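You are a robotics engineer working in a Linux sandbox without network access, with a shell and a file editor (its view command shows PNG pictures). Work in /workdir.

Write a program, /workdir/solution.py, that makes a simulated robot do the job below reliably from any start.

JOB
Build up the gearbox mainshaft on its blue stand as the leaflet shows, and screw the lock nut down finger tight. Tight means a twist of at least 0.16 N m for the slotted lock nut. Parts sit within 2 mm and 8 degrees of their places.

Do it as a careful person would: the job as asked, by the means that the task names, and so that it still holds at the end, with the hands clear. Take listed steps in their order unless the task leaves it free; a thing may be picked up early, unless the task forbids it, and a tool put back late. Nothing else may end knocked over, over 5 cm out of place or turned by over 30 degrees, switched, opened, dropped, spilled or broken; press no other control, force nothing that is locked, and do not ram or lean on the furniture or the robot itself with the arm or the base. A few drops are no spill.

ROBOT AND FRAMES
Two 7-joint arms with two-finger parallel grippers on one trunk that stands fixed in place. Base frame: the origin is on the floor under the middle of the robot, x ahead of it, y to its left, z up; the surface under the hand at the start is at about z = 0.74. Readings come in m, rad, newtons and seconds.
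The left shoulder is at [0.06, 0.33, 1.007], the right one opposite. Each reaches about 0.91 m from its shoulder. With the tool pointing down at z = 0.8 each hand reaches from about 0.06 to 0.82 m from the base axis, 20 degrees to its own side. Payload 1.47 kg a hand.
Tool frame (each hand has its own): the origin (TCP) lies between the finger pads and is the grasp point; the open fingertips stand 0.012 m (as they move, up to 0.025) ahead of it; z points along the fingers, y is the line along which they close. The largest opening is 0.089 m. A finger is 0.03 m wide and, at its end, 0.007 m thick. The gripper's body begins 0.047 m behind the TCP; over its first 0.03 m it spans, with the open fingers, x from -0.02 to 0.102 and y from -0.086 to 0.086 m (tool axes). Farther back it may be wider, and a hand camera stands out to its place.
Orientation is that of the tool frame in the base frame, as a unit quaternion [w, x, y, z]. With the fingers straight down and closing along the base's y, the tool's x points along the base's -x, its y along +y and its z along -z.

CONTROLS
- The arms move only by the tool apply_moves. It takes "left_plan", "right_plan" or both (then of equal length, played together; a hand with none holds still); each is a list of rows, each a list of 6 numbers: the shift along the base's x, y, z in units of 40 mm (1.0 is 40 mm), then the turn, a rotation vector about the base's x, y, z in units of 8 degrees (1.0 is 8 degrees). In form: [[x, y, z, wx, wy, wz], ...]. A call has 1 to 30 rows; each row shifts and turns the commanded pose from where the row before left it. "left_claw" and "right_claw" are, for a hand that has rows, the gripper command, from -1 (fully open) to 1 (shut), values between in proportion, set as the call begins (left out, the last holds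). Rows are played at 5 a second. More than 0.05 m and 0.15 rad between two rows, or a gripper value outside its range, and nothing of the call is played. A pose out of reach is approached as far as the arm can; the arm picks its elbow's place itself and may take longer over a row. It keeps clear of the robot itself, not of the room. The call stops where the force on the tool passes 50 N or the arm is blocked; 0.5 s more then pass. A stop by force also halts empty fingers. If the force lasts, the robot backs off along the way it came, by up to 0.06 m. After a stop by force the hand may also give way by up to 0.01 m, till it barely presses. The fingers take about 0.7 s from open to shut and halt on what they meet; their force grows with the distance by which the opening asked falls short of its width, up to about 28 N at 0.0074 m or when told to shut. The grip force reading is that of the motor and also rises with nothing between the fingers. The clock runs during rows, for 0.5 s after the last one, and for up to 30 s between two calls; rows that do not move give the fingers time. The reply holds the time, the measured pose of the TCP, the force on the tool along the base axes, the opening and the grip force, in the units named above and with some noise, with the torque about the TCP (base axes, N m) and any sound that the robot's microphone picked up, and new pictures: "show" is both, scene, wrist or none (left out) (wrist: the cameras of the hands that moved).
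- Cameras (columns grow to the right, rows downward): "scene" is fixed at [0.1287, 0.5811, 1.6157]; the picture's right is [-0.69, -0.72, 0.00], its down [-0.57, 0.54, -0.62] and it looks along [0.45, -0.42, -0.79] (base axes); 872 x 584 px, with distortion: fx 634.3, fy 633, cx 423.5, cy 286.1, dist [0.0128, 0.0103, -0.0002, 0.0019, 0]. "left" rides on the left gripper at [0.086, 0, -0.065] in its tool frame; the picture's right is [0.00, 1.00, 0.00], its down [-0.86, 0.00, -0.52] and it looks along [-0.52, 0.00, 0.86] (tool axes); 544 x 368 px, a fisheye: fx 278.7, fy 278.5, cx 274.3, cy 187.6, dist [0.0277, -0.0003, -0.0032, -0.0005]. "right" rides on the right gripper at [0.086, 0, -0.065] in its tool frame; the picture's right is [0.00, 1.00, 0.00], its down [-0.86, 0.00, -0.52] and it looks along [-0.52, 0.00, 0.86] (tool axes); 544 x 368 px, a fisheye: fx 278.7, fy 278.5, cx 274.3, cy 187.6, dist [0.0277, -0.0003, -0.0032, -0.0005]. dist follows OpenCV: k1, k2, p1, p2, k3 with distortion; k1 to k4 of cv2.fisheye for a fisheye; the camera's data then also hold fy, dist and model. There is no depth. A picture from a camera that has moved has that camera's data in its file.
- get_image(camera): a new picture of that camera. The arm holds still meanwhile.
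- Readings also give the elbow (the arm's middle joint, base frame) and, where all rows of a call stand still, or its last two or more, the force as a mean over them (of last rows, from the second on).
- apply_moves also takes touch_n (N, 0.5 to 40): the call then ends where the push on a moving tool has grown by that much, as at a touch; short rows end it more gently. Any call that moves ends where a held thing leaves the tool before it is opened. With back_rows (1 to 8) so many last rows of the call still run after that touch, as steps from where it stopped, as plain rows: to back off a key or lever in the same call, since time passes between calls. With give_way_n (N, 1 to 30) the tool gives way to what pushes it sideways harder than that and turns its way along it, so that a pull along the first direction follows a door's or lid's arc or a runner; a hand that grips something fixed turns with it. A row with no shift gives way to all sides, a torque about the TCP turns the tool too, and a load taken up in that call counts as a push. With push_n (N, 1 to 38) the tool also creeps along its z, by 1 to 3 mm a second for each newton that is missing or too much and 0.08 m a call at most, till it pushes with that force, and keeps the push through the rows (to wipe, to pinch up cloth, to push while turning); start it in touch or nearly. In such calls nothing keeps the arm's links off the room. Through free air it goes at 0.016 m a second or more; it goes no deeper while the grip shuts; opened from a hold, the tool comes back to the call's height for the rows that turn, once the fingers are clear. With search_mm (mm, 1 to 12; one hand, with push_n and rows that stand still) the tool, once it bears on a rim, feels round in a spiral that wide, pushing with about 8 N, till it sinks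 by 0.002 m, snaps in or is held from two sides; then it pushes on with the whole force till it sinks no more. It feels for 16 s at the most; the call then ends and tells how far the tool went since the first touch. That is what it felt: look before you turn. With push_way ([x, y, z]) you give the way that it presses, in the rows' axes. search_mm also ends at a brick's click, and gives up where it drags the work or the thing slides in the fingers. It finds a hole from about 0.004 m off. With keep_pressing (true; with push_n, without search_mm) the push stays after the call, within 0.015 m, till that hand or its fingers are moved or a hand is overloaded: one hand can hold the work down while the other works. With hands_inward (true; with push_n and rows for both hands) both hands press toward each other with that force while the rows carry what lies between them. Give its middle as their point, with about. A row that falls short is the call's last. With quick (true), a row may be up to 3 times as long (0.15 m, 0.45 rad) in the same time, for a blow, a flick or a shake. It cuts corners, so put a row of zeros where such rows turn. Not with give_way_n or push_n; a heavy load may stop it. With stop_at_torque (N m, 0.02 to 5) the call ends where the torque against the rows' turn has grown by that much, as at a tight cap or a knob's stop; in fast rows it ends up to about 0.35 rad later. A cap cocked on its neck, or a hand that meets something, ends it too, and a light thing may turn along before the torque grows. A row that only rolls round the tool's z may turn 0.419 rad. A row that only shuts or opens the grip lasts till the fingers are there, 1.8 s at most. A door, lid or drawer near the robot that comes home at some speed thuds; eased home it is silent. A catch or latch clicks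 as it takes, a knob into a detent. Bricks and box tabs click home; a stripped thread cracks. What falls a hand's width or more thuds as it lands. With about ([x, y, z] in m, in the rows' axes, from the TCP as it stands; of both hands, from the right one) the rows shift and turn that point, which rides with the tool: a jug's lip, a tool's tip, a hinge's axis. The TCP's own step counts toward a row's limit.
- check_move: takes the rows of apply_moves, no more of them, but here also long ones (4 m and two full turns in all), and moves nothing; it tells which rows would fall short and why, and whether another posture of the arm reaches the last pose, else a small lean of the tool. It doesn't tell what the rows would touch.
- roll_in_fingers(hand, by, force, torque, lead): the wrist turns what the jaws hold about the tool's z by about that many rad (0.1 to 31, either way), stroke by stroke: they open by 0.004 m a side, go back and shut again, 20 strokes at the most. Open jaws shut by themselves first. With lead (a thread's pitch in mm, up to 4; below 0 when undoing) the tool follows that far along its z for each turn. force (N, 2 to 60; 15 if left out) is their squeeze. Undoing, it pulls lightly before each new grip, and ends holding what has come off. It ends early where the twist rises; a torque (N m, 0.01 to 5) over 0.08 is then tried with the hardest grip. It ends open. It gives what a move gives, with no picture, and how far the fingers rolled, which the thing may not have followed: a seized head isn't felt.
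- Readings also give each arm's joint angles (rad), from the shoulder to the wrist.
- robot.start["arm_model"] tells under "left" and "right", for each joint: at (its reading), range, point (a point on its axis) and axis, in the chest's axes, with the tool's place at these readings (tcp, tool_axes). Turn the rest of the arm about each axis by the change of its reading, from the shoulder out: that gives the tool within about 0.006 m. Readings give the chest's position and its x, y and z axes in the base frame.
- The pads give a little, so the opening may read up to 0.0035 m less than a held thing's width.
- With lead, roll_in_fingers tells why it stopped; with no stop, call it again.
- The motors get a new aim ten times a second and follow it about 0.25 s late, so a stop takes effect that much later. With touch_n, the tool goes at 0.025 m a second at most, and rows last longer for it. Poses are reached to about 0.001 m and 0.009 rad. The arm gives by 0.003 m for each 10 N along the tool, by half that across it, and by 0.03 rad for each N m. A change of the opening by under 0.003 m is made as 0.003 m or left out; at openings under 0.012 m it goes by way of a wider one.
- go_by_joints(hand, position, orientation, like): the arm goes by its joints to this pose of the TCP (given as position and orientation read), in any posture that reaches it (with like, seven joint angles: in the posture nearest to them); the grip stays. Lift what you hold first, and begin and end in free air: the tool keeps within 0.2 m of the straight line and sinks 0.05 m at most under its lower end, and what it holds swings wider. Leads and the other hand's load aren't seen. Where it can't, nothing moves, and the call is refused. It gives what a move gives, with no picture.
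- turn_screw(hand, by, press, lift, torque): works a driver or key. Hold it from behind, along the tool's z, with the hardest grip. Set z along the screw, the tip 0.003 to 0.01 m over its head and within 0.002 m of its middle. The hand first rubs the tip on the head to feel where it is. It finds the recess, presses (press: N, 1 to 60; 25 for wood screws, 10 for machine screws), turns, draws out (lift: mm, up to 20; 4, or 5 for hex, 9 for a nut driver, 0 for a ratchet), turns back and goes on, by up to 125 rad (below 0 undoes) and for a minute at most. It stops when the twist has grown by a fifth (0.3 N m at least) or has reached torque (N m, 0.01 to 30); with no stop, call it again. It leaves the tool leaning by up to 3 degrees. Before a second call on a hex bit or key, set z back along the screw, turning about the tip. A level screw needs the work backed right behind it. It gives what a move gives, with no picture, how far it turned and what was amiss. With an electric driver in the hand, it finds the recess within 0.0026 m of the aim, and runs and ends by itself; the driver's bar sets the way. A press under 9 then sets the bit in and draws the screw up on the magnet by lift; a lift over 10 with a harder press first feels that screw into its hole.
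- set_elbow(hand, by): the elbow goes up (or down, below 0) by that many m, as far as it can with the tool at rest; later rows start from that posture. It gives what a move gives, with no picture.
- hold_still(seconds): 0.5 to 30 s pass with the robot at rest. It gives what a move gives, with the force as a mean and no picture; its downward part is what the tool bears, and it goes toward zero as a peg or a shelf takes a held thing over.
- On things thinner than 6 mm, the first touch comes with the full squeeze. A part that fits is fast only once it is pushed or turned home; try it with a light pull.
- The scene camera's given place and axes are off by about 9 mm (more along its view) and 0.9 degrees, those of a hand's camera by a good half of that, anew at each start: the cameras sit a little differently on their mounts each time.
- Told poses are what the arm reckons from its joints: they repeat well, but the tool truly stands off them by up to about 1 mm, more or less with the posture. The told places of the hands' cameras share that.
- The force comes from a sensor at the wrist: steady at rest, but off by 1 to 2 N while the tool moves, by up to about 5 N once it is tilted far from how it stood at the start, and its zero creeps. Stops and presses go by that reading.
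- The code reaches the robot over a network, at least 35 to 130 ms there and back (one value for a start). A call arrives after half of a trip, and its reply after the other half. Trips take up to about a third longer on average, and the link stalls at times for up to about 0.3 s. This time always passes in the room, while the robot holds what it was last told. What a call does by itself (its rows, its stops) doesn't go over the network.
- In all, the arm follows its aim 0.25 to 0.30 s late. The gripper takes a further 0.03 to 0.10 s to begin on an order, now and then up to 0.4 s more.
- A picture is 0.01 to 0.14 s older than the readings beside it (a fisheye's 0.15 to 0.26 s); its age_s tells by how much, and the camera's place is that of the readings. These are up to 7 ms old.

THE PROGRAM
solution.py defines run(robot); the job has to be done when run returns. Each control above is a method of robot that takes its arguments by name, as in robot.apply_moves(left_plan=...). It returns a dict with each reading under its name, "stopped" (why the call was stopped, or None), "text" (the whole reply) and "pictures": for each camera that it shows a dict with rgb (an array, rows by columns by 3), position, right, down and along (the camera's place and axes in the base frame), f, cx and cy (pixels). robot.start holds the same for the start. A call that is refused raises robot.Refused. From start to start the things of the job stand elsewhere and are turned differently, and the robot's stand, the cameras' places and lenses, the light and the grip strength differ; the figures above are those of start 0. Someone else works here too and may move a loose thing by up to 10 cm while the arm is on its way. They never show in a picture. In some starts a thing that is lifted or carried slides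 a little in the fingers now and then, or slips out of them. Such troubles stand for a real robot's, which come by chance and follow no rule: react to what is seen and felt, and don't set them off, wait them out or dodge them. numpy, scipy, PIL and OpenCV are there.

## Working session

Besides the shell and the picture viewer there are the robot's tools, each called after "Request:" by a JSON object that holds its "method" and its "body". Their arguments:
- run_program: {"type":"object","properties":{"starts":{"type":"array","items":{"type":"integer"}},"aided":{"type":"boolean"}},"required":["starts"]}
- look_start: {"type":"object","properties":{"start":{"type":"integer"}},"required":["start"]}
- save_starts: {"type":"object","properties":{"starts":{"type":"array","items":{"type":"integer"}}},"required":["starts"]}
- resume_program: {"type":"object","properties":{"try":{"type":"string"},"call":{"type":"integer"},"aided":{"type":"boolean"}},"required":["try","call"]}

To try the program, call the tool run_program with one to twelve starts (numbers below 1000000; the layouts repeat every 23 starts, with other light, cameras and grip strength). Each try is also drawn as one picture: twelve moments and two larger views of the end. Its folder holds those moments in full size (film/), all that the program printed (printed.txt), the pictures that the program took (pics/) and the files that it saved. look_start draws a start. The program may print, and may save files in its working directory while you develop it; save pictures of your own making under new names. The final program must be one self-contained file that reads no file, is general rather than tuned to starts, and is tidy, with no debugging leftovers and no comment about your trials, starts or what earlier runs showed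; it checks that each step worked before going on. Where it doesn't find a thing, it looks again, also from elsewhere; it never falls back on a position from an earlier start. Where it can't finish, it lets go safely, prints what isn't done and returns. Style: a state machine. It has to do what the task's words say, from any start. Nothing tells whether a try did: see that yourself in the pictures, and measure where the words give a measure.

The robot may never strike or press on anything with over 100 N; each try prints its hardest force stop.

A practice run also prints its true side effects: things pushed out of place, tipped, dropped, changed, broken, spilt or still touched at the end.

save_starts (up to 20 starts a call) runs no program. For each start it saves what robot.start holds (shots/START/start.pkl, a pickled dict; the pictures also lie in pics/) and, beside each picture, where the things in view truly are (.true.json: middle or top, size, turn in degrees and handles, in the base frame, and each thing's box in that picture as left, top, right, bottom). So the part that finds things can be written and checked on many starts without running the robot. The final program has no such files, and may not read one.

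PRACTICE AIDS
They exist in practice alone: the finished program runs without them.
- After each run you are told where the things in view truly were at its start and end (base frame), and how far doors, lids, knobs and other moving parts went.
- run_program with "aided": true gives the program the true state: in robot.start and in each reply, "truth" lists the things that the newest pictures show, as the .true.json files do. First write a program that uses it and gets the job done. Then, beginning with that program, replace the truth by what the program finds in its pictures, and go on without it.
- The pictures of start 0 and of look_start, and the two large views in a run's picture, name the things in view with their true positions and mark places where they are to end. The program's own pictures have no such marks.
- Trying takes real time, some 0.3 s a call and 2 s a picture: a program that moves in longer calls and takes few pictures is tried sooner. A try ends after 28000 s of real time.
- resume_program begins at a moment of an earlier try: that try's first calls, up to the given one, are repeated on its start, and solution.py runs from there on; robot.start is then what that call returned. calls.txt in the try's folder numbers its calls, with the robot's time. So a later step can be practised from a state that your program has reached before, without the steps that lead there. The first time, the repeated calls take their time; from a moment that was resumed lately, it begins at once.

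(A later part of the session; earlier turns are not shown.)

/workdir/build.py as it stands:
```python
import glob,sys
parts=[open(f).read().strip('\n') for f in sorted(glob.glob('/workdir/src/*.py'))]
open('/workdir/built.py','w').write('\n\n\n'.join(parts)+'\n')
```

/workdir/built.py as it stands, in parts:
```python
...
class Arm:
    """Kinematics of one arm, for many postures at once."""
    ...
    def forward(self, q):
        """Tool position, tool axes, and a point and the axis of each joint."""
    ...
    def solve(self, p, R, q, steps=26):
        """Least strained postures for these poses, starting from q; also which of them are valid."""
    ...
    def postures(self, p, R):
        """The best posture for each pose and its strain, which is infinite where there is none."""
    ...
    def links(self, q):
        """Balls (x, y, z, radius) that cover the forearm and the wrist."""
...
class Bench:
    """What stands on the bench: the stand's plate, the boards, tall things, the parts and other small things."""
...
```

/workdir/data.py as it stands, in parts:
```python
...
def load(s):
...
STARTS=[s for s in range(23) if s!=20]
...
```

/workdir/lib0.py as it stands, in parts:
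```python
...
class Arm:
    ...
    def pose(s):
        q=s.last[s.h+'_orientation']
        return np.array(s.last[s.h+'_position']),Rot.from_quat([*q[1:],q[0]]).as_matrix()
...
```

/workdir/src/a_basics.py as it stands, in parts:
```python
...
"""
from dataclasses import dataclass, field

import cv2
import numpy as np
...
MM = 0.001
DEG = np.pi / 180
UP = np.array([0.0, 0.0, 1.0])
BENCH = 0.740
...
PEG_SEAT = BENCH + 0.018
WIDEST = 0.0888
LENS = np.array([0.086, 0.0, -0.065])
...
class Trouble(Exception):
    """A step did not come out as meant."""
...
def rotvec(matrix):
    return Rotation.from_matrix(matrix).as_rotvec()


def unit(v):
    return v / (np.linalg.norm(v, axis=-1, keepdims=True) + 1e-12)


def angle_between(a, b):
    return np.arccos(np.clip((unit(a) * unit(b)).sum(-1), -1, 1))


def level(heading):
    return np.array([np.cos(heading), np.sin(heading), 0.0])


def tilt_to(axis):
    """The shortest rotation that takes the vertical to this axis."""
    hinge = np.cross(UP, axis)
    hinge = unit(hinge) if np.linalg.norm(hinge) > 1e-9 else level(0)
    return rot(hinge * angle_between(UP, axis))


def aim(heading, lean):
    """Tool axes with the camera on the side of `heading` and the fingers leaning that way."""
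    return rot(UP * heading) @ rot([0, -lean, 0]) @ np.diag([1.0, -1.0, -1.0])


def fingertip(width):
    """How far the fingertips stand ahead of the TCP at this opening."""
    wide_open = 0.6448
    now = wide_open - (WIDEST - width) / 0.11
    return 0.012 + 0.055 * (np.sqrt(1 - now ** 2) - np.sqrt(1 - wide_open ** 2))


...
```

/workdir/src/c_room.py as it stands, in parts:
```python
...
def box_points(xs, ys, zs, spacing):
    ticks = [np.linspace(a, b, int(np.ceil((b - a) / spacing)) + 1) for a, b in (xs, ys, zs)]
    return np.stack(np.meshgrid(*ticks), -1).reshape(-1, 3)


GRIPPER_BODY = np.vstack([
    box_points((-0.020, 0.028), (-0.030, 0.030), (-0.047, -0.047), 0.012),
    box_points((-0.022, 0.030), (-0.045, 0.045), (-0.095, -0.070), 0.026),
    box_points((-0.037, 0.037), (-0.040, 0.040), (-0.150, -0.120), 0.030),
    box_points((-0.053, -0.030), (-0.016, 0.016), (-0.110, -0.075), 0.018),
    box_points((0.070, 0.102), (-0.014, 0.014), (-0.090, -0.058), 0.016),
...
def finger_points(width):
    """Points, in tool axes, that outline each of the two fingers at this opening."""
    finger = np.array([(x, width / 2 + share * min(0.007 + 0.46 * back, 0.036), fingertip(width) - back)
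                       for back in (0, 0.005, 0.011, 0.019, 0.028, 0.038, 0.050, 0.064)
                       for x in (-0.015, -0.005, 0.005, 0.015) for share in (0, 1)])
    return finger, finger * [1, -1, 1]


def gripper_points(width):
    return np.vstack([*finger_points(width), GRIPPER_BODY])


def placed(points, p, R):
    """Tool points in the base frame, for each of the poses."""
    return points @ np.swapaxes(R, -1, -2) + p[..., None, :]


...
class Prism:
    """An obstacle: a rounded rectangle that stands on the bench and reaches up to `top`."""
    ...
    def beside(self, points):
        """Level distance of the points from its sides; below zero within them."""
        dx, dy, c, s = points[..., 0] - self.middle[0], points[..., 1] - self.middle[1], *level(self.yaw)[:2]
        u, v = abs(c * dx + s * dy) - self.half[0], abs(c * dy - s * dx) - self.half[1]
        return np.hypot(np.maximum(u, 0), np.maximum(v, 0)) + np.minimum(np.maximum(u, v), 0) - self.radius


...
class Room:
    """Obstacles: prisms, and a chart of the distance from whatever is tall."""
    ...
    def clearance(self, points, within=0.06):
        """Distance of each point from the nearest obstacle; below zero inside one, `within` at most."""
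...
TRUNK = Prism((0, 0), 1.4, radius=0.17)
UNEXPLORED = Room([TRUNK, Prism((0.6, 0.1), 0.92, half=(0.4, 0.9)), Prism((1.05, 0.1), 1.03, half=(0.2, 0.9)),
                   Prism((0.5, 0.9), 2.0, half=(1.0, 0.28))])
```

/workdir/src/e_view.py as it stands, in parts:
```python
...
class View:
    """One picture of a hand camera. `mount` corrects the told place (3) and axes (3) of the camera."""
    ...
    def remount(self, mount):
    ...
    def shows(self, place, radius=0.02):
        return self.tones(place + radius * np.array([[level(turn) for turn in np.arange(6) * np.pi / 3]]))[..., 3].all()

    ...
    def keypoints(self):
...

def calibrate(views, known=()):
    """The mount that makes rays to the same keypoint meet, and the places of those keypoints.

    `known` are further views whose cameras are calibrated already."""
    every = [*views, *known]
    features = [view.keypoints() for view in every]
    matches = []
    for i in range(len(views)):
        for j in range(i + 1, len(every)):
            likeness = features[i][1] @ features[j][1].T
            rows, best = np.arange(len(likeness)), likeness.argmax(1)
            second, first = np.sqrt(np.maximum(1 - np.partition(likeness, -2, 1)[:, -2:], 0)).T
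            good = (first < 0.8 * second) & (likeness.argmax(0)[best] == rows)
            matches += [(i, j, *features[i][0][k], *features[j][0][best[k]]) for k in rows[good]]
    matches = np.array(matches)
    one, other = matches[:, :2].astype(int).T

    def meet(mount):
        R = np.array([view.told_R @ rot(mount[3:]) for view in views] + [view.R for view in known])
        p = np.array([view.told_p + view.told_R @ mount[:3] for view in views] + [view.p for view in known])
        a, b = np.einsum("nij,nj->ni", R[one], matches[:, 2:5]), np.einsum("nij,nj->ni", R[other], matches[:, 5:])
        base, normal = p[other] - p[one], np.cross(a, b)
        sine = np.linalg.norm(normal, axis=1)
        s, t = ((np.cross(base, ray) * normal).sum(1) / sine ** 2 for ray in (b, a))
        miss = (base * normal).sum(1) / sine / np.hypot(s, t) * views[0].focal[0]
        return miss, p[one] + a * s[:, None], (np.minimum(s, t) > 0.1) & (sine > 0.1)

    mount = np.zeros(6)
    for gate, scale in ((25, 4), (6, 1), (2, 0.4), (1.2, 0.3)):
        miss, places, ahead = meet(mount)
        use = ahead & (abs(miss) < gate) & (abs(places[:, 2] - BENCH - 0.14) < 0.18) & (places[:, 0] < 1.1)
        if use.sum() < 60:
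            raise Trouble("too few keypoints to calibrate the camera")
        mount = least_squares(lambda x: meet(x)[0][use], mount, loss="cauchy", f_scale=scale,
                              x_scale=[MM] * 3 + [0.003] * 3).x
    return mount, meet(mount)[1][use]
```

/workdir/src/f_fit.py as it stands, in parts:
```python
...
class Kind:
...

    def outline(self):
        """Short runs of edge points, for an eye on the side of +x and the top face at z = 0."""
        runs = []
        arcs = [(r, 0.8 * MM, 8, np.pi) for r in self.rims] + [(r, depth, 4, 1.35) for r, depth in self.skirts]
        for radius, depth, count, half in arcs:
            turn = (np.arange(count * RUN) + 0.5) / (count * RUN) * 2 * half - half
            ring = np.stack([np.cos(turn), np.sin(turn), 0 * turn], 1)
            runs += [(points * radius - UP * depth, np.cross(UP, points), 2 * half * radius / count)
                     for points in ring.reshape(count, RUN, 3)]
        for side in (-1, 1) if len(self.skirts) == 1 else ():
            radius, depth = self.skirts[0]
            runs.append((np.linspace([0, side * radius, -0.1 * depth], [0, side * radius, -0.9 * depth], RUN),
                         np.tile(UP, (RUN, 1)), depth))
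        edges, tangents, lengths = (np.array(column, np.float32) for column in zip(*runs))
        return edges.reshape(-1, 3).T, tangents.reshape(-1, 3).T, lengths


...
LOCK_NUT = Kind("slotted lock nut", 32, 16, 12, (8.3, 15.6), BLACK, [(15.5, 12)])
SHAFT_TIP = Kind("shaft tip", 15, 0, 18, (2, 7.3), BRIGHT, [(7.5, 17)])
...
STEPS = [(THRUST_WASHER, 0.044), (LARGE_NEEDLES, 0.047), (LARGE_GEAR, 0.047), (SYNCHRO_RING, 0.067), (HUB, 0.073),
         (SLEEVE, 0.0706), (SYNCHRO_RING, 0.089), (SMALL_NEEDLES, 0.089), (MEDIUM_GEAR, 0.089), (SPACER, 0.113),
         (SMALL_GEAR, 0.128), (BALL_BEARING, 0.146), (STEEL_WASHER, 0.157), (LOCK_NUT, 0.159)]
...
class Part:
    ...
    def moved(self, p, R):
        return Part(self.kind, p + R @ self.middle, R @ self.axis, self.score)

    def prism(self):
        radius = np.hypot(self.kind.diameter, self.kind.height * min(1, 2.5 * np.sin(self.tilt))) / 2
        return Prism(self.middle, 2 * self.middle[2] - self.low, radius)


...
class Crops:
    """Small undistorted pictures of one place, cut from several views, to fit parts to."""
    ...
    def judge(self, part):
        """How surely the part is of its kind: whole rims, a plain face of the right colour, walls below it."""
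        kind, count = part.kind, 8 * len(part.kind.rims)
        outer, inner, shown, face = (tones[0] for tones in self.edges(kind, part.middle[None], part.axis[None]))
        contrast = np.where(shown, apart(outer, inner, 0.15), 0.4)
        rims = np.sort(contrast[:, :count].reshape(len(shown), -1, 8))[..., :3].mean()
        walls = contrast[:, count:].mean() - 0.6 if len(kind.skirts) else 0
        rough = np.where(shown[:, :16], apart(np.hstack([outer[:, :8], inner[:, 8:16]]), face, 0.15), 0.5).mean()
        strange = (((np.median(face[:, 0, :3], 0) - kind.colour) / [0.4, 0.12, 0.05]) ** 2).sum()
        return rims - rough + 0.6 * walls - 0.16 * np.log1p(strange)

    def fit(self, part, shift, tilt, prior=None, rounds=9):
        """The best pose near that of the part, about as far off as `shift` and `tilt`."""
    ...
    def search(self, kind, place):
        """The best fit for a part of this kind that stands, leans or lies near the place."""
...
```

```bash
cd /workdir; cat > src/d_hand.py <<'E'
class Hand:
    """One arm with its gripper and camera. `held` is the part in its fingers, in tool axes."""

    def __init__(self, robot, side):
        self.robot, self.side = robot, side
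        self.arm = Arm(robot.start, side)
        self.mount = None
        self.held = None
        self.read(robot.start)

    def read(self, reply):
        def reading(name):
            return np.array(reply[f"{self.side}_{name}"], float)

        self.p, self.q, self.width = reading("position"), reading("joint angles"), float(reading("width"))
        self.R = Rotation.from_quat(np.roll(reading("orientation"), -1)).as_matrix()
        self.force = reading("contact_force")
        self.stopped = reply["stopped"]
        self.fell_short = any("out of reach" in key for key in reply)

    def call(self, control, **arguments):
        try:
            self.read(getattr(self.robot, control)(**arguments))
        except self.robot.Refused as refusal:
            raise Trouble(f"{control} was refused: {refusal}") from None
        if self.held and self.width < self.held.kind.diameter - 8 * MM:
            name, self.held = self.held.kind.name, None
            raise Trouble(f"the {name} slipped out of the fingers")

    def play(self, rows, **options):
        self.call("apply_moves", **{f"{self.side}_plan": np.array(rows).tolist()}, **options)

    def look(self):
        self.call("hold_still", seconds=0.5)
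        picture = self.robot.get_image(camera=self.side)["pictures"][self.side]
        return View(picture, np.zeros(6) if self.mount is None else self.mount, self.width)

    def grip(self, width):
        self.held = None
        self.play([[0.0] * 6], **{f"{self.side}_claw": float(np.clip(1 - 2 * width / WIDEST, -1, 1))})

    def slide(self, p, R=None, step=0.03, touch=None):
        """Moves straight to a pose. With `touch` (N) a contact ends the move; tells whether none did."""
        shift, turn = p - self.p, np.zeros(3) if R is None else rotvec(R @ self.R.T)
        count = int(min(29, max(np.linalg.norm(shift) / step, np.linalg.norm(turn) / (4 * DEG)))) + 1
        row = [*(shift / count / 0.04), *(turn / count / (8 * DEG))]
        self.play([row] * count, **({"touch_n": touch} if touch else {}))
        if self.fell_short or self.stopped and not touch:
            raise Trouble(f"a move fell short: {self.stopped or 'out of reach'}")
        return not self.stopped

    def settle(self, p, R):
        """Goes to a pose in free air and takes out what is left of the error."""
        for _ in range(4):
            if np.linalg.norm(p - self.p) < 0.4 * MM and np.linalg.norm(rotvec(R @ self.R.T)) < 0.4 * DEG:
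                break
            self.slide(p, R, step=0.015)

    def outline(self, width=None):
        """Points, in tool axes, that outline the gripper and what it holds."""
        return np.vstack([gripper_points(width or self.width), *([self.held.outline()] if self.held else [])])

    def arm_gaps(self, q, room):
        balls = self.arm.links(q)
        return (room.clearance(balls[..., :3], 0.14) - balls[..., 3]).min(1)

    def gaps(self, q, room):
        """The least distance of arm, gripper and load from the obstacles, for each posture."""
        points = placed(self.outline(), *self.arm.forward(q)[:2])
        return np.min([room.clearance(points).min(1), TRUNK.beside(points).min(1), points[..., 2].min(1) - BENCH,
                       self.arm_gaps(q, room)], 0)

    def raised(self, q):
        """The posture itself and postures higher up, each with its cost."""
        p, R = self.arm.forward(q[None])[:2]
        inward = -unit((p[0] - self.arm.points[0]) * [1, 1, 0])
        shifts = np.array([rise * (UP + pull * inward) for pull in (0, 0.7) for rise in (0.03, 0.06, 0.1, 0.15, 0.22)])
        higher, valid = self.arm.solve(p + shifts, np.repeat(R, len(shifts), 0), np.tile(q, (len(shifts), 1)))
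        return [(0.0, q)] + list(zip(np.linalg.norm(shifts[valid], axis=1), higher[valid]))

    def route(self, goal, room):
        """Postures that lead to the goal clear of the obstacles, as low as may be."""
        margin = min(0.02, min(self.gaps(np.array([self.q, goal]), room)) - 4 * MM)

        def clear(a, b):
            return self.gaps(np.linspace(a, b, 3 + int(abs(a - b).max() / 0.06)), room).min() >= margin

        if clear(self.q, goal):
            return [goal]
        ups = [(cost, q) for cost, q in self.raised(self.q) if clear(self.q, q)]
        downs = [(cost, q) for cost, q in self.raised(goal) if clear(q, goal)]
        for _, up, down in sorted(((a + b, up, down) for a, up in ups for b, down in downs), key=lambda way: way[0]):
            if clear(up, down):
                return [up, down, goal]
        middles, strain = self.arm.postures(np.tile(self.arm.points[0] * [1, 0.4, 0] + [0.42, 0, 1.08], (5, 1)),
                                            np.array([aim(heading * DEG, 0) for heading in (0, 50, -50, 100, -100)]))
        for middle in middles[np.isfinite(strain)]:
            up = next((q for _, q in ups if clear(q, middle)), None)
            down = next((q for _, q in downs if clear(middle, q)), None)
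            if up is not None and down is not None:
                return [up, middle, down, goal]
        raise Trouble("there is no free way for the arm")

    def travel(self, p, R, room):
        """Goes to a pose through free air; with a part in the fingers, in short and gentle stages."""
        goal, strain = self.arm.postures(p, R)
        if not np.isfinite(strain[0]):
            raise Trouble("a pose is out of reach")
        for corner in self.route(goal[0], room):
            if abs(corner - self.q).max() < 0.01:
                continue
            way = self.arm.forward(np.linspace(self.q, corner, 9))[0]
            length = np.linalg.norm(np.diff(way, axis=0), axis=1).sum() + 0.12 * abs(corner - self.q).max()
            stages = np.linspace(self.q, corner, 2 + int(length / (0.16 if self.held else 0.7)))[1:]
            for q, place, axes in zip(stages, *self.arm.forward(stages)[:2]):
                self.call("go_by_joints", hand=self.side, position=place.tolist(), like=q.tolist(),
                          orientation=np.roll(Rotation.from_matrix(axes).as_quat(), 1).tolist())
                if self.stopped:
                    raise Trouble(f"stopped on the way: {self.stopped}")

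    def view_from(self, target, ways, distance, room):
        """Takes a picture of the target from the handiest of these directions, if any will do."""
        axes = np.array([aim(heading, lean) for heading in np.arange(0, 360, 20) * DEG
                         for lean in np.arange(-10, 61, 10) * DEG])
        sight = -np.einsum("wi,rij->wrj", ways, axes)
        pitch = np.arctan2(-sight[..., 0], sight[..., 2])
        way, turn = np.nonzero((abs(pitch - 19 * DEG) < 8 * DEG) & (abs(sight[..., 1]) < 0.55))
        if not len(way):
            return None
        p = target + distance * ways[way] - axes[turn] @ LENS
        q, strain = self.arm.postures(p, axes[turn])
        cost = strain + abs(q - self.q).max(1)
        for best in np.argsort(cost)[:np.isfinite(cost).sum()]:
            if self.gaps(q[best][None], room)[0] > 0.025:
                self.travel(p[best], axes[turn[best]], room)
                return self.look()
        return None
E
cat > src/h_grasp.py <<'E'
HOVER = 0.055
LEANS = {50 * DEG: 0.0, 58 * DEG: 0.1, 68 * DEG: 0.5, 35 * DEG: 0.5, 18 * DEG: 0.9, 0.0: 0.8}


def pad_point(lean, width):
    """The point of the tool, level with the lowest edge of its leaning pads, that goes on a part's axis."""
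    ahead = np.clip(3 * MM * (1 / np.tan(lean + 1e-3) - np.tan(lean)), -1.5 * MM, 15 * MM)
    return np.array([ahead * np.cos(lean) - 0.015, 0, fingertip(width) + ahead * np.sin(lean)])


def room_for_shaft(point, up):
    """How far the shaft may reach past a point of the tool before it meets the palm or the camera."""
    along = (GRIPPER_BODY - point) @ up
    in_way = np.linalg.norm(GRIPPER_BODY - point - along[:, None] * up, axis=1) < 0.0115
    return along[in_way].min(initial=1.0) - 3 * MM


def upright(held, heading, foot):
    """The pose of the tool that stands the held part upright with its foot at this place."""
    R = aim(heading, 0) @ tilt_to(-held.axis).T
    return foot - R @ held.foot, R


@dataclass
class Grasp:
    p: np.ndarray
    R: np.ndarray
    opening: float
    held: Part      # the part as it will sit in the fingers
    cost: float

    @property
    def away(self):
        """The way up along the pads."""
        return unit(UP - self.R[:, 1] * self.R[2, 1])


def holds(kind):
    """Ways to hold a part: lean, height of the pads' lowest edge over its foot, slack of the fingers, cost."""
    if kind.thin:
        ways = [(lean, -3 * MM, cost) for lean, cost in LEANS.items()] + [(0.0, 0.5 * MM, 2.0)]
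    else:
        ways = [(lean, kind.belt[0] + rise, cost + 100 * rise) for lean, cost in LEANS.items()
                for rise in (3 * MM, 6 * MM, 10 * MM) if kind.belt[0] + rise < kind.belt[1] - 4.5 * MM]
    return [(lean, rise, slack, cost + extra) for lean, rise, cost in ways
            for slack, extra in ((16 * MM, 0), (8 * MM, 0.5))]


def plan_grasp(hand, part, room, fits_shaft):
    """The best grasp that the hand can reach, or None. Grasps that also suit the shaft come first."""
    kind, options = part.kind, []
    axes = [part.axis, -part.axis] if part.tilt > 60 * DEG else [part.axis]
    for axis, (lean, rise, slack, cost) in product(axes, holds(kind)):
        headings = np.arctan2(axis[1], axis[0]) + np.arange(36) * 10 * DEG
        R = tilt_to(axis) @ np.array([aim(heading, 0) for heading in headings]) @ aim(0, 0).T @ aim(0, lean)
        up = R[0].T @ axis
        held = Part(kind, pad_point(lean, kind.diameter) + up * (kind.height / 2 - rise), up)
        p = part.middle - R @ held.middle
        opening = min(kind.diameter + slack, WIDEST)
        points = placed(np.vstack([gripper_points(opening), *finger_points(kind.diameter)]), p, R)
        free = np.flatnonzero((points[..., 2].min(1) > BENCH + min(MM, abs(rise) / 2)) & (TRUNK.beside(points).min(1) > 0.03))
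        free = free[room.clearance(points[free], 0.004).min(1) > min(2 * MM, abs(rise) / 2)]
        tight = 1 - room.clearance(points[free] + 0.004 * UP, 0.012).min(1) / 0.012
        cost += 0 if fits_shaft(held) else 5
        options += [Grasp(p[i], R[i], opening, held, cost + 2 * squeeze ** 2) for i, squeeze in zip(free, tight)]
    options.sort(key=lambda grasp: grasp.cost)
    best = None
    for first in range(0, len(options), 120):
        some = options[first:first + 120]
        if best and best.cost < some[0].cost:
            break
        p, R = np.array([grasp.p for grasp in some]), np.array([grasp.R for grasp in some])
        q, strain = hand.arm.postures(p, R)
        above, reached = hand.arm.solve(p + HOVER * np.array([grasp.away for grasp in some]), R, q, 14)
        gap = np.minimum(hand.arm_gaps(q, room), hand.arm_gaps(above, room))
        extra = strain + 0.1 * abs(q - hand.q).max(1) + 20 * np.maximum(0.025 - gap, 0)
        for i in np.flatnonzero(reached & np.isfinite(strain) & (gap > 0.004)):
            some[i].cost += extra[i]
            best = some[i] if best is None or some[i].cost < best.cost else best
    return best
E
cat > src/i_job.py <<'E'
# Camera x and y, heading and lean of the hand for each picture of the survey.
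SURVEY = [(0.56, 0.3, 120, 20), (0.48, 0.5, 90, 20), (0.66, 0.5, 90, 20), (0.66, 0.24, 40, 45), (0.78, 0.3, 0, 10),
          (0.48, 0.3, 0, 10), (0.4, 0.14, -90, 25), (0.62, 0.12, -80, 45), (0.72, 0.04, 0, 20), (0.74, -0.1, -45, 30),
          (0.64, -0.2, -90, 30), (0.48, -0.2, -90, 10), (0.48, 0.0, -150, 30)]
RESTS = {"left": (np.array([0.36, 0.40, 1.10]), aim(0, 0)), "right": (np.array([0.25, -0.48, 1.12]), aim(-60 * DEG, 0))}
SHAFT_HEIGHT = 0.1765
NUT_PITCH = 1.5
NUT_TORQUE = 0.25
PROBE_LEAN = 64 * DEG
TWIST = 64 * DEG
ATTEMPTS = 7


class Job:
    """The state machine. Each state is a method that returns the next state, or None at the end."""

    def __init__(self, robot):
        self.left, self.right = Hand(robot, "left"), Hand(robot, "right")
        self.hand = self.left
        self.bench = self.tip = self.heading = self.part = self.views = None
        self.feel_error = None      # by how much a felt height reads too high
        self.step = self.attempts = self.surveys = 0
        self.threaded = False       # the present part is, or may be, on the shaft
        self.mistakes, self.pegs = [], {}

    def run(self):
        state = self.survey
        while state:
            try:
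                state = state()
            except Trouble as trouble:
                print(f"{self.kind.name}: {trouble}")
                self.attempts += 1
                state = self.recover if self.attempts < ATTEMPTS else self.give_up

    @property
    def kind(self):
        return STEPS[self.step][0]

    @property
    def seat(self):
        return BENCH + STEPS[self.step][1]

    @property
    def stack_top(self):
        return BENCH + max([STEPS[0][1]] + [seat + kind.height for kind, seat in STEPS[:self.step]])

    def on_axis(self, height):
        return np.array([*self.tip[:2], height])

    def room(self, without=None, stack=True):
        if self.bench is None:
            return UNEXPLORED
        middle = self.bench.plate.middle if self.tip is None else self.tip
        prisms = [self.bench.plate, Prism(middle, BENCH + 0.042, 0.03), *self.bench.boards, *self.bench.clutter]
        prisms += [part.prism() for part in self.bench.parts if part is not without]
        if stack:
            prisms += [Prism(middle, BENCH + SHAFT_HEIGHT + 0.007, 0.017)]
            prisms += [Prism(middle, BENCH + seat + kind.height, kind.diameter / 2) for kind, seat in STEPS[:self.step + 1]]
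        return Room(prisms, self.bench.tall)

    def rest(self, hand):
        hand.travel(*RESTS[hand.side], self.room())

    # Looking

    def survey(self):
        """Photographs the bench, calibrates the camera and finds all that is still to be fitted."""
        self.rest(self.right)
        self.left.grip(WIDEST)
        shift = 0.03 * min(self.surveys, 1) * level(2.4 * self.surveys)
        self.surveys += 1
        views, room = [], self.room()
        for x, y, heading, lean in SURVEY:
            R = aim(heading * DEG, lean * DEG)
            places = np.array([x, y, 1.08]) - R @ LENS + np.array([shift, 0 * shift])
            q, strain = self.left.arm.postures(places, np.array([R, R]))
            usable = np.isfinite(strain) & (self.left.gaps(q, room) > 0)
            if usable.any():
                self.left.travel(places[usable.argmax()], R, room)
                views.append(self.left.look())
        if self.left.mount is None:
            self.left.mount = calibrate(views)
            for view in views:
                view.remount(self.left.mount)
        self.bench = Bench(views, [kind for kind, _ in STEPS[self.step:]], self.mistakes)
        self.views = views
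        return self.gauge_shaft if self.feel_error is None else self.locate

    def gauge_shaft(self):
        """Measures the tip as the camera will see it while threading, and feels the height of the collar."""
        tip = Part(SHAFT_TIP, np.array([*self.bench.plate.middle, BENCH + SHAFT_HEIGHT - SHAFT_TIP.height / 2]), UP)
        views = [view for view in self.views if view.shows(tip.middle)]
        tip = Crops(views, tip.middle).fit(tip, 0.003, 1e-4)
        self.tip = np.array([*tip.middle[:2], BENCH + SHAFT_HEIGHT])
        self.heading = self.choose_heading()
        R = aim(self.heading, 50 * DEG)
        offset = 0.012 * UP - R @ pad_point(50 * DEG, 0.04)
        self.left.travel(self.tip + offset + 0.02 * UP, R, self.room())
        for _ in range(2):
            self.left.settle(self.tip + offset, R)
            tip = Part(SHAFT_TIP, self.tip - UP * SHAFT_TIP.height / 2, UP)
            tip = Crops([self.left.look()], tip.middle).fit(tip, (0.001, 0.001, 1e-5), 1e-4)
            self.tip[:2] = tip.middle[:2]
        error = self.feel_top(0.030, self.seat, self.tip[2]) - self.seat
        if abs(error) > 4 * MM:
            raise Trouble("the shaft's collar is not where it was expected")
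        self.feel_error = error
        self.withdraw()
        return self.locate

    def choose_heading(self):
        """A heading at the shaft from which the hand reaches every seat and can twist a part by one spline."""
        room = self.room(stack=False)
        for heading in np.array([-100, -90, -80, -110, 10, 0, 20]) * DEG:
            poses = [(aim(heading + twist, lean), height) for twist, height in ((0, 0.2), (0, 0.05), (TWIST, 0.08))
                     for lean in (50 * DEG, 68 * DEG)]
            p = np.array([self.on_axis(BENCH + height) - R @ pad_point(50 * DEG, 0.04) for R, height in poses])
            q, strain = self.left.arm.postures(p, np.array([R for R, _ in poses]))
            if np.isfinite(strain).all() and self.left.arm_gaps(q, room).min() > 0.005:
                return heading
        raise Trouble("the hand cannot work at the shaft")

    def close_looks(self, place):
        """Two pictures of a place from different sides, past the shaft and the tall things."""
        ways = np.array([UP * np.cos(slant) + level(turn) * np.sin(slant)
                         for slant in (0.52, 0.75) for turn in np.arange(12) * 30 * DEG])
        room = self.room()
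        open_sight = room.clearance(place + np.linspace(0.04, 0.2, 17)[:, None, None] * ways).min(0) > 0.012
        steep, views = ways[:, 2] > 0.8, []
        self.left.grip(WIDEST)
        for _ in range(2):
            fresh = open_sight & (angle_between(ways, views[0].p - place) > 0.7 if views else True)
            for distance, usable in (0.19, steep), (0.26, steep), (0.24, ~steep), (0.33, True):
                view = self.left.view_from(place, ways[fresh & usable], distance, room)
                if view:
                    views.append(view)
                    break
        return views

    def measure(self, part, views):
        """Fits the part to the views and lays it level where it stands on level ground."""
        crops = Crops(views, part.middle)
        found = max(crops.search(part.kind, part.middle), crops.fit(part, 0.001, 0.05, resting), key=lambda p: p.score)
        ground = self.bench.ground(found)
        lying = found.tilt > 60 * DEG
        axis = unit(found.axis * [1, 1, 0]) if lying else UP
        if ground and angle_between(found.axis, axis) < (25 if part.kind.thin else 10) * DEG:
            top = found.middle + (found.axis - axis) * part.kind.height / 2 * (not lying)
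            flat = crops.fit(Part(part.kind, top, axis), 0.001, 1e-4)
            if abs(flat.low - ground) < 5 * MM:
                found = flat.moved(UP * (ground - flat.low), np.eye(3))
        if crops.judge(found) < -0.33:
            self.mistakes.append(part)
            raise Trouble("it is not where it was seen")
        self.bench.parts[self.bench.parts.index(part)] = self.part = found

    def locate(self):
        """Looks closely at the next part."""
        parts = [part for part in self.bench.parts if part.kind is self.kind]
        if not parts:
            raise Trouble("it is not in sight")
        part = min(parts, key=lambda part: np.linalg.norm(part.middle - self.tip))
        views = self.close_looks(part.middle)
        if len(views) < 2:
            raise Trouble("the camera cannot get near it")
        self.measure(part, views)
        self.views = views
        return self.pick

    # Handling

    def fits_shaft(self, held):
        """Whether a part that is held like this can be lowered far enough before the shaft meets the hand."""
        return self.deepest(held) < self.seat + (0.018 if self.step < 3 else 0)

    def deepest(self, held):
        return self.tip[2] - room_for_shaft(held.foot, held.axis)

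    def pick(self):
        """Takes the part; the right hand takes what the left cannot reach."""
        self.hand = self.left
        grasp = plan_grasp(self.left, self.part, self.room(self.part), self.fits_shaft)
        if grasp:
            self.hover(grasp)
            view = self.left.look()
            self.measure(self.part, self.views + [view])
            latest = Crops([view], self.part.middle)
            again = latest.fit(self.part, (0.003, 0.003, 0.001), 1e-4)
            if np.linalg.norm((again.middle - self.part.middle)[:2]) > 3 * MM or latest.judge(again) < -0.45:
                raise Trouble("it has moved")
            grasp = plan_grasp(self.left, self.part, self.room(self.part), self.fits_shaft)
        if not grasp:
            grasp = plan_grasp(self.right, self.part, self.room(self.part), lambda held: True)
            if not grasp:
                raise Trouble("neither hand can reach it")
            self.hand = self.right
            self.rest(self.left)
        hand = self.hand
        self.hover(grasp)
        hand.settle(grasp.p + 0.03 * grasp.away, grasp.R)
        hand.slide(grasp.p, grasp.R, step=0.005, touch=5)
        if np.linalg.norm(hand.p - grasp.p) > 3.5 * MM:
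            raise Trouble("the fingers met something on their way down")
        self.close_on(hand, Part(self.kind, self.part.middle, grasp.R @ grasp.held.axis))
        self.bench.parts.remove(self.part)
        if self.part.low > PEG_SEAT - MM:
            self.pegs[self.step] = self.part.foot
            self.bench.clutter.append(Prism(self.part.middle, BENCH + 0.024, self.kind.bore / 2 + 0.004))
        hand.slide(hand.p + HOVER * grasp.away, step=0.008)
        return self.thread if hand is self.left and self.fits_shaft(hand.held) else self.set_aside

    def hover(self, grasp):
        self.hand.grip(grasp.opening)
        self.hand.travel(grasp.p + HOVER * grasp.away, grasp.R, self.room())

    @staticmethod
    def close_on(hand, part):
        """Shuts the fingers on the part, which centres it between them."""
        hand.grip(0)
        if not -4.5 * MM < hand.width - part.kind.diameter < 1.5 * MM:
            raise Trouble("the fingers did not close on it")
        held = part.moved(-hand.R.T @ hand.p, hand.R.T)
        hand.held = Part(part.kind, held.middle * [1, 0, 1], unit(held.axis * [1, 0, 1]))

    def free_place(self, hand):
        """A pose that stands the held part on its peg or on a free piece of the bench."""
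        room = self.room()
        if self.kind.thin and self.step in self.pegs:
            places = [self.pegs[self.step]]
            room.prisms = [prism for prism in room.prisms if prism.radius == 0 or prism.beside(places[0]) > 0]
        else:
            places = box_points((0.34, 0.54), self.tip[1] + np.array([-0.3, 0.3]), (BENCH, BENCH), 0.02)
            cost = np.linalg.norm(places - [0.44, self.tip[1], BENCH], axis=1) - 6 * room.clearance(places, 0.08)
            places = places[np.argsort(cost)[:40]]
        for place in places:
            p, R = map(np.array, zip(*(upright(hand.held, heading, place) for heading in np.arange(24) * 15 * DEG)))
            q, strain = hand.arm.postures(p, R)
            points = placed(hand.outline(hand.width + 0.016), p + 2 * MM * UP, R)
            free = (room.clearance(points).min(1) > MM) & (TRUNK.beside(points).min(1) > 0.03)
            cost = np.where(free & (hand.arm_gaps(q, room) > 0.01), strain + 0.2 * abs(q - hand.q).max(1), np.inf)
            if cost.min() < 2:
                return p[cost.argmin()], R[cost.argmin()]
        raise Trouble("there is no place to set it down")

    def set_aside(self):
        """Stands the part where the left hand can take it well."""
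        hand, held = self.hand, self.hand.held
        p, R = self.free_place(hand)
        hand.travel(p + 0.045 * UP, R, self.room())
        hand.settle(p + 0.02 * UP, R)
        hand.slide(p - 4 * MM * UP, R, step=0.004, touch=4)
        hand.grip(hand.width + 0.016)
        self.bench.parts.append(held.moved(hand.p, hand.R))
        hand.slide(hand.p + HOVER * UP)
        if hand is self.right:
            self.rest(hand)
        self.attempts += 1
        return self.locate if self.attempts < ATTEMPTS else self.give_up

    # Work at the shaft

    def look_in_hand(self):
        """Measures how the part sits in the fingers, in which it may have slid or swung."""
        hand = self.left
        view = hand.look()
        before, pads = hand.held.moved(hand.p, hand.R), hand.R[:, 1]

        def between_pads(kind, middles, axes):
            shift = (middles - before.middle) @ np.stack([pads, before.axis], 1) / [0.006, 0.025]
            return -(shift ** 2).sum(1) - ((axes @ pads) / 0.1) ** 2

        crops = Crops([view], before.middle)
        found = max((crops.fit(before, shift, 1e-4, between_pads) for shift in (0.001, 0.004)), key=lambda p: p.score)
        swung = max((crops.fit(found, shift, tilt, between_pads) for shift, tilt in ((0.001, 0.08), (0.003, 0.25))),
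                    key=lambda p: p.score)
        found = swung if swung.score > found.score + 0.03 else found
        hand.held = found.moved(-hand.R.T @ hand.p, hand.R.T)

    @property
    def foot(self):
        return self.left.p + self.left.R @ self.left.held.foot

    def thread(self):
        """Brings the part over the tip, lowers it as far as it goes and lets go."""
        hand = self.left
        hand.travel(*upright(hand.held, self.heading, self.tip + 0.035 * UP), self.room())
        self.threaded = True
        for _ in range(3):
            hand.settle(*upright(hand.held, self.heading, self.tip + 0.02 * UP))
            self.look_in_hand()
            if not self.fits_shaft(hand.held) and self.deepest(hand.held) > self.seat + 0.024:
                break
            hand.settle(*upright(hand.held, self.heading, self.tip + 0.006 * UP))
            self.work_down()
            if self.foot[2] < self.tip[2] - 4 * MM:
                hand.grip(hand.width + 0.016)
                return self.check
            hand.slide(hand.p + 0.01 * UP)
        self.threaded = False
        hand.slide(hand.p + 0.02 * UP)
        return self.set_aside

    def lower(self, goal):
        """Lowers the held part until it touches; tells whether it got down to the goal."""
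        self.left.slide(self.left.p + UP * (goal - 2 * MM - self.foot[2]), step=0.005, touch=6)
        return self.foot[2] < goal + 2.5 * MM

    def work_down(self):
        """Lowers the held part towards its seat, past steps and into splines."""
        hand = self.left
        under_foot = self.foot[2] - placed(np.vstack(finger_points(hand.width)), hand.p, hand.R)[:, 2].min()
        goal = max(self.seat, self.deepest(hand.held) + 2 * MM, self.finger_stop() + under_foot)
        if self.kind is LOCK_NUT:
            goal = self.tip[2] - 6.5 * MM
        for _ in range(3):
            if self.lower(goal):
                return
            if self.kind.splines and self.foot[2] < self.seat + 0.022:
                return self.twist_in(goal)
            height = self.foot[2]
            hand.play([[0.0] * 6] * 3, push_n=8, search_mm=3, push_way=[0, 0, -1])
            if self.foot[2] > height - 1.5 * MM:
                return

    def finger_stop(self):
        """The height at which fingers that hold the present part come down on the parts below."""
        wider = [seat + kind.belt[1] for kind, seat in STEPS[:self.step] if kind.diameter > self.kind.diameter - MM]
        return BENCH + max(wider, default=0)

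    def twist_in(self, goal):
        """Turns the part a little at a time until its splines take."""
        hand, start = self.left, self.foot[2]
        if start < self.seat + 0.012:
            return
        for twist in np.arange(4 * DEG, TWIST + DEG, 4 * DEG):
            hand.slide(*upright(hand.held, self.heading + twist, self.on_axis(start + 1.5 * MM)))
            if self.lower(goal) or self.foot[2] < start - 4 * MM:
                return

    def feel_top(self, opening, height, start):
        """Presses the fingertips down on both sides of the shaft from `start`; gives the height at which they stop."""
        hand = self.left
        R, corner = aim(self.heading, PROBE_LEAN), np.array([-0.015, 0, fingertip(opening)])
        hand.slide(hand.p + UP * max(0, start + 0.004 - placed(corner[None], hand.p, hand.R)[0, 2]), step=0.015)
        hand.settle(self.on_axis(start + 0.004) - R @ corner, R)
        hand.grip(opening)
        corner[2] = fingertip(hand.width)
        hand.slide(self.on_axis(height - 0.005) - R @ corner, R, step=0.005, touch=8)
        return (hand.p + hand.R @ corner)[2]

    def withdraw(self):
        hand = self.left
        hand.slide(hand.p + UP * max(0.01, self.tip[2] + 0.035 - placed(hand.outline(), hand.p, hand.R)[:, 2].min()))

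    def excess(self, start):
        """By how much the top of the present part stands too high."""
        top = self.seat + self.kind.height
        return self.feel_top(max(self.kind.bore, 0.018) + 2.5 * MM, top, start) - self.feel_error - top

    def check(self):
        """Presses on the part and feels whether it sits at its height."""
        hand = self.left
        start = min(hand.p[2] + self.kind.height - 0.008, self.tip[2] + self.kind.height)
        excess = self.excess(max(start, self.seat + self.kind.height + 0.004))
        print(f"{self.kind.name}: {excess / MM:+.1f} mm")
        if self.kind is LOCK_NUT and 8 * MM < excess < 13 * MM:
            self.withdraw()
            return self.tighten
        if excess < -2 * MM:
            self.threaded = False
            raise Trouble("it is not on the shaft")
        if excess > 1.6 * MM:
            self.part = Part(self.kind, self.on_axis(self.seat + excess + self.kind.height / 2), UP)
            self.attempts += 1
            return self.reseat if self.attempts < ATTEMPTS else self.give_up
        self.withdraw()
        self.step, self.attempts, self.threaded = self.step + 1, 0, False
        return self.locate

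    def reseat(self):
        """Takes hold of a part that is stuck on the shaft, frees it and lowers it again."""
        hand, kind = self.left, self.kind
        rise = max(-3 * MM if kind.thin else kind.belt[0] + 3 * MM, self.finger_stop() + 1.5 * MM - self.part.foot[2])
        if rise > kind.belt[1] - 3 * MM:
            return self.check
        hand.slide(hand.p + 0.006 * UP)
        hand.grip(kind.diameter + 0.012)
        R = aim(self.heading, 58 * DEG)
        p = self.part.foot + rise * UP - R @ pad_point(58 * DEG, kind.diameter)
        hand.settle(p + UP * (kind.height - rise + 0.006), R)
        hand.slide(p, R, step=0.005, touch=5)
        self.close_on(hand, self.part)
        hand.slide(hand.p + 0.003 * UP, step=0.002, touch=15)
        self.look_in_hand()
        hand.slide(*upright(hand.held, self.heading, self.on_axis(self.foot[2])), touch=10)
        self.work_down()
        hand.grip(hand.width + 0.016)
        return self.check

    def tighten(self):
        """Rolls the nut down with upright fingers until it is tight, and feels that it is on its seat."""
        hand, R = self.left, aim(self.heading, 0)
        foot = self.tip[2] - 6.5 * MM
        hand.grip(LOCK_NUT.diameter + 0.012)
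        hand.travel(self.tip + 0.06 * UP, R, self.room())
        for _ in range(8):
            hand.settle(self.on_axis(max(foot, self.seat) + 4.5 * MM + fingertip(LOCK_NUT.diameter)), R)
            start = hand.p[2]
            hand.call("roll_in_fingers", hand="left", by=31, force=15, torque=NUT_TORQUE, lead=NUT_PITCH)
            foot -= start - hand.p[2]
            if hand.stopped:
                break
        tight = "torque" in (hand.stopped or "")
        self.withdraw()
        hand.travel(self.tip + 0.04 * UP, aim(self.heading, PROBE_LEAN), self.room())
        excess = self.excess(self.tip[2] + 0.008)
        print(f"{self.kind.name}: {excess / MM:+.1f} mm")
        self.withdraw()
        if not tight or abs(excess) > 2 * MM:
            raise Trouble("it is not tight on its seat")
        return self.finish

    # Ends and recovery

    def clear_off(self):
        """Lifts the working hand out of whatever it was doing."""
        hand = self.hand
        low = placed(hand.outline(), hand.p, hand.R)[:, 2].min()
        at_shaft = self.tip is not None and np.linalg.norm((hand.p - self.tip)[:2]) < 0.035
        if not hand.held or at_shaft and low < self.tip[2]:
            hand.grip(hand.width + 0.012)
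        if at_shaft:
            self.withdraw()
        elif low < BENCH + 0.06:
            hand.slide(hand.p + UP * (BENCH + 0.06 - low), step=0.015)

    def recover(self):
        self.clear_off()
        if self.hand.held:
            self.threaded = False
            return self.set_aside
        if self.threaded:
            self.left.travel(self.tip + 0.05 * UP, aim(self.heading, PROBE_LEAN), self.room())
            return self.check
        return self.survey

    def finish(self):
        self.rest(self.left)
        print("The mainshaft is built up and the lock nut is tight.")

    def give_up(self):
        """Lets go safely and tells what is left undone."""
        for action in self.clear_off, lambda: self.hand.held and self.set_aside(), lambda: self.rest(self.hand):
            try:
                action()
            except Trouble as trouble:
                print(f"While leaving: {trouble}")
        print("Not done:", ", ".join(kind.name for kind, _ in STEPS[self.step:]))


def run(robot):
    Job(robot).run()
E
python3 - <<'E'
s=open('/workdir/src/a_basics.py').read()
s=s.replace("from dataclasses import dataclass, field\n","from dataclasses import dataclass\nfrom itertools import product\n")
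open('/workdir/src/a_basics.py','w').write(s)
s=open('/workdir/src/c_room.py').read()
s=s.replace("UNEXPLORED = Room([TRUNK, ","UNEXPLORED = Room([")
open('/workdir/src/c_room.py','w').write(s)
s=open('/workdir/src/e_view.py').read()
a=s.index("def calibrate(")
t=s[a:]
t=t.replace('''def calibrate(views, known=()):
    """The mount that makes rays to the same keypoint meet, and the places of those keypoints.

    `known` are further views whose cameras are calibrated already."""
    every = [*views, *known]
    features = [view.keypoints() for view in every]''','''def calibrate(views):
    """The mount that makes rays to the same keypoint meet."""
    features = [view.keypoints() for view in views]''')
t=t.replace("len(every)","len(views)").replace(" + [view.R for view in known]","").replace(" + [view.p for view in known]","").replace("    return mount, meet(mount)[1][use]","    return mount")
open('/workdir/src/e_view.py','w').write(s[:a]+t)
s=open('/workdir/src/f_fit.py').read()
s=s.replace('''    def prism(self):''','''    def outline(self):
        ring = np.array([level(turn) for turn in np.arange(12) * 30 * DEG]) @ tilt_to(self.axis).T * self.kind.diameter / 2
        return np.vstack([self.foot + ring, self.foot, 2 * self.middle - self.foot + ring])

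    def prism(self):''')
s=s.replace("        return rims - rough + 0.6 * walls","        return rims - 1.5 * max(0.3 - rims, 0) - rough + 0.6 * walls")
open('/workdir/src/f_fit.py','w').write(s)
E
export OMP_NUM_THREADS=1; ulimit -v 2500000; python3 build.py; cat > t17.py <<'E'
from data import *
class Rb:
    def __init__(s,st): s.start=st
for s in STARTS[int(sys.argv[1])::2]:
    st=pickle.load(open(f'shots/{s}/start.pkl','rb')); st.setdefault('stopped',None); J=Job(Rb(st)); J.bench=B=pickle.load(open(f'cache/bench{s}.pkl','rb')); d=load(s)
    for p in B.parts: p.kind=[k for k,_ in STEPS if k.name==p.kind.name][0]
    J.tip=np.array([*B.plate.middle,.9165]); out=[]; t0=time.process_time()
    try: J.heading=J.choose_heading()
    except Trouble as e: print(e); J.heading=0
    for i in range(14):
        J.step=i; part=min([p for p in B.parts if p.kind is J.kind],key=lambda p:np.linalg.norm(p.middle-J.tip))
        c=part.middle; J.measure(part,sorted([v for v in d['survey'] if v.shows(c)],key=lambda v:np.linalg.norm(v.p-c))[:3]+min(d['parts'],key=lambda t:np.linalg.norm(t['centre']-c))['views']*(s>0)); part=J.part
        g=plan_grasp(J.left,part,J.room(part),J.fits_shaft); tag=''
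        if not g: g=plan_grasp(J.right,part,J.room(part),lambda h:True); tag='R'
        if not g: out.append(f'NONE({i},{c.round(2)})')
        else:
            lean=np.arctan2(g.held.axis[0],-g.held.axis[2])/DEG
            if tag or g.cost>1.1: out.append(f'{tag}{i}:l{lean:.0f}c{g.cost:.1f}t{part.tilt/DEG:.0f}{c[:2].round(2)}')
        B.parts.remove(part)
    print(s,round(J.heading/DEG),round(time.process_time()-t0),*out)
E
(timeout 560 python3 t17.py 0 > o1.txt 2>&1 &  timeout 560 python3 t17.py 1 > o2.txt 2>&1; wait); cat o1.txt o2.txt
```

```text
0 -100 5
2 -100 5
Traceback (most recent call last):
  File "/workdir/t17.py", line 12, in <module>
    c=part.middle; J.measure(part,sorted([v for v in d['survey'] if v.shows(c)],key=lambda v:np.linalg.norm(v.p-c))[:3]+min(d['parts'],key=lambda t:np.linalg.norm(t['centre']-c))['views']*(s>0)); part=J.part
                   ~~~~~~~~~^^^^^^^^^^^^^^^^^^^^^^^^^^^^^^^^^^^^^^^^^^^^^^^^^^^^^^^^^^^^^^^^^^^^^^^^^^^^^^^^^^^^^^^^^^^^^^^^^^^^^^^^^^^^^^^^^^^^^^^^^^^^^^^^^^^^^^^^^^^^^^^^^^^^^^^^^^^^^^^^^^^^^^
  File "/workdir/built.py", line 1037, in measure
    raise Trouble("it is not where it was seen")
built.Trouble: it is not where it was seen
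1 -100 5 7:l68c1.5t0[0.75 0.11]
Traceback (most recent call last):
  File "/workdir/t17.py", line 12, in <module>
    c=part.middle; J.measure(part,sorted([v for v in d['survey'] if v.shows(c)],key=lambda v:np.linalg.norm(v.p-c))[:3]+min(d['parts'],key=lambda t:np.linalg.norm(t['centre']-c))['views']*(s>0)); part=J.part
                   ~~~~~~~~~^^^^^^^^^^^^^^^^^^^^^^^^^^^^^^^^^^^^^^^^^^^^^^^^^^^^^^^^^^^^^^^^^^^^^^^^^^^^^^^^^^^^^^^^^^^^^^^^^^^^^^^^^^^^^^^^^^^^^^^^^^^^^^^^^^^^^^^^^^^^^^^^^^^^^^^^^^^^^^^^^^^^^^
  File "/workdir/built.py", line 1037, in measure
    raise Trouble("it is not where it was seen")
built.Trouble: it is not where it was seen
```

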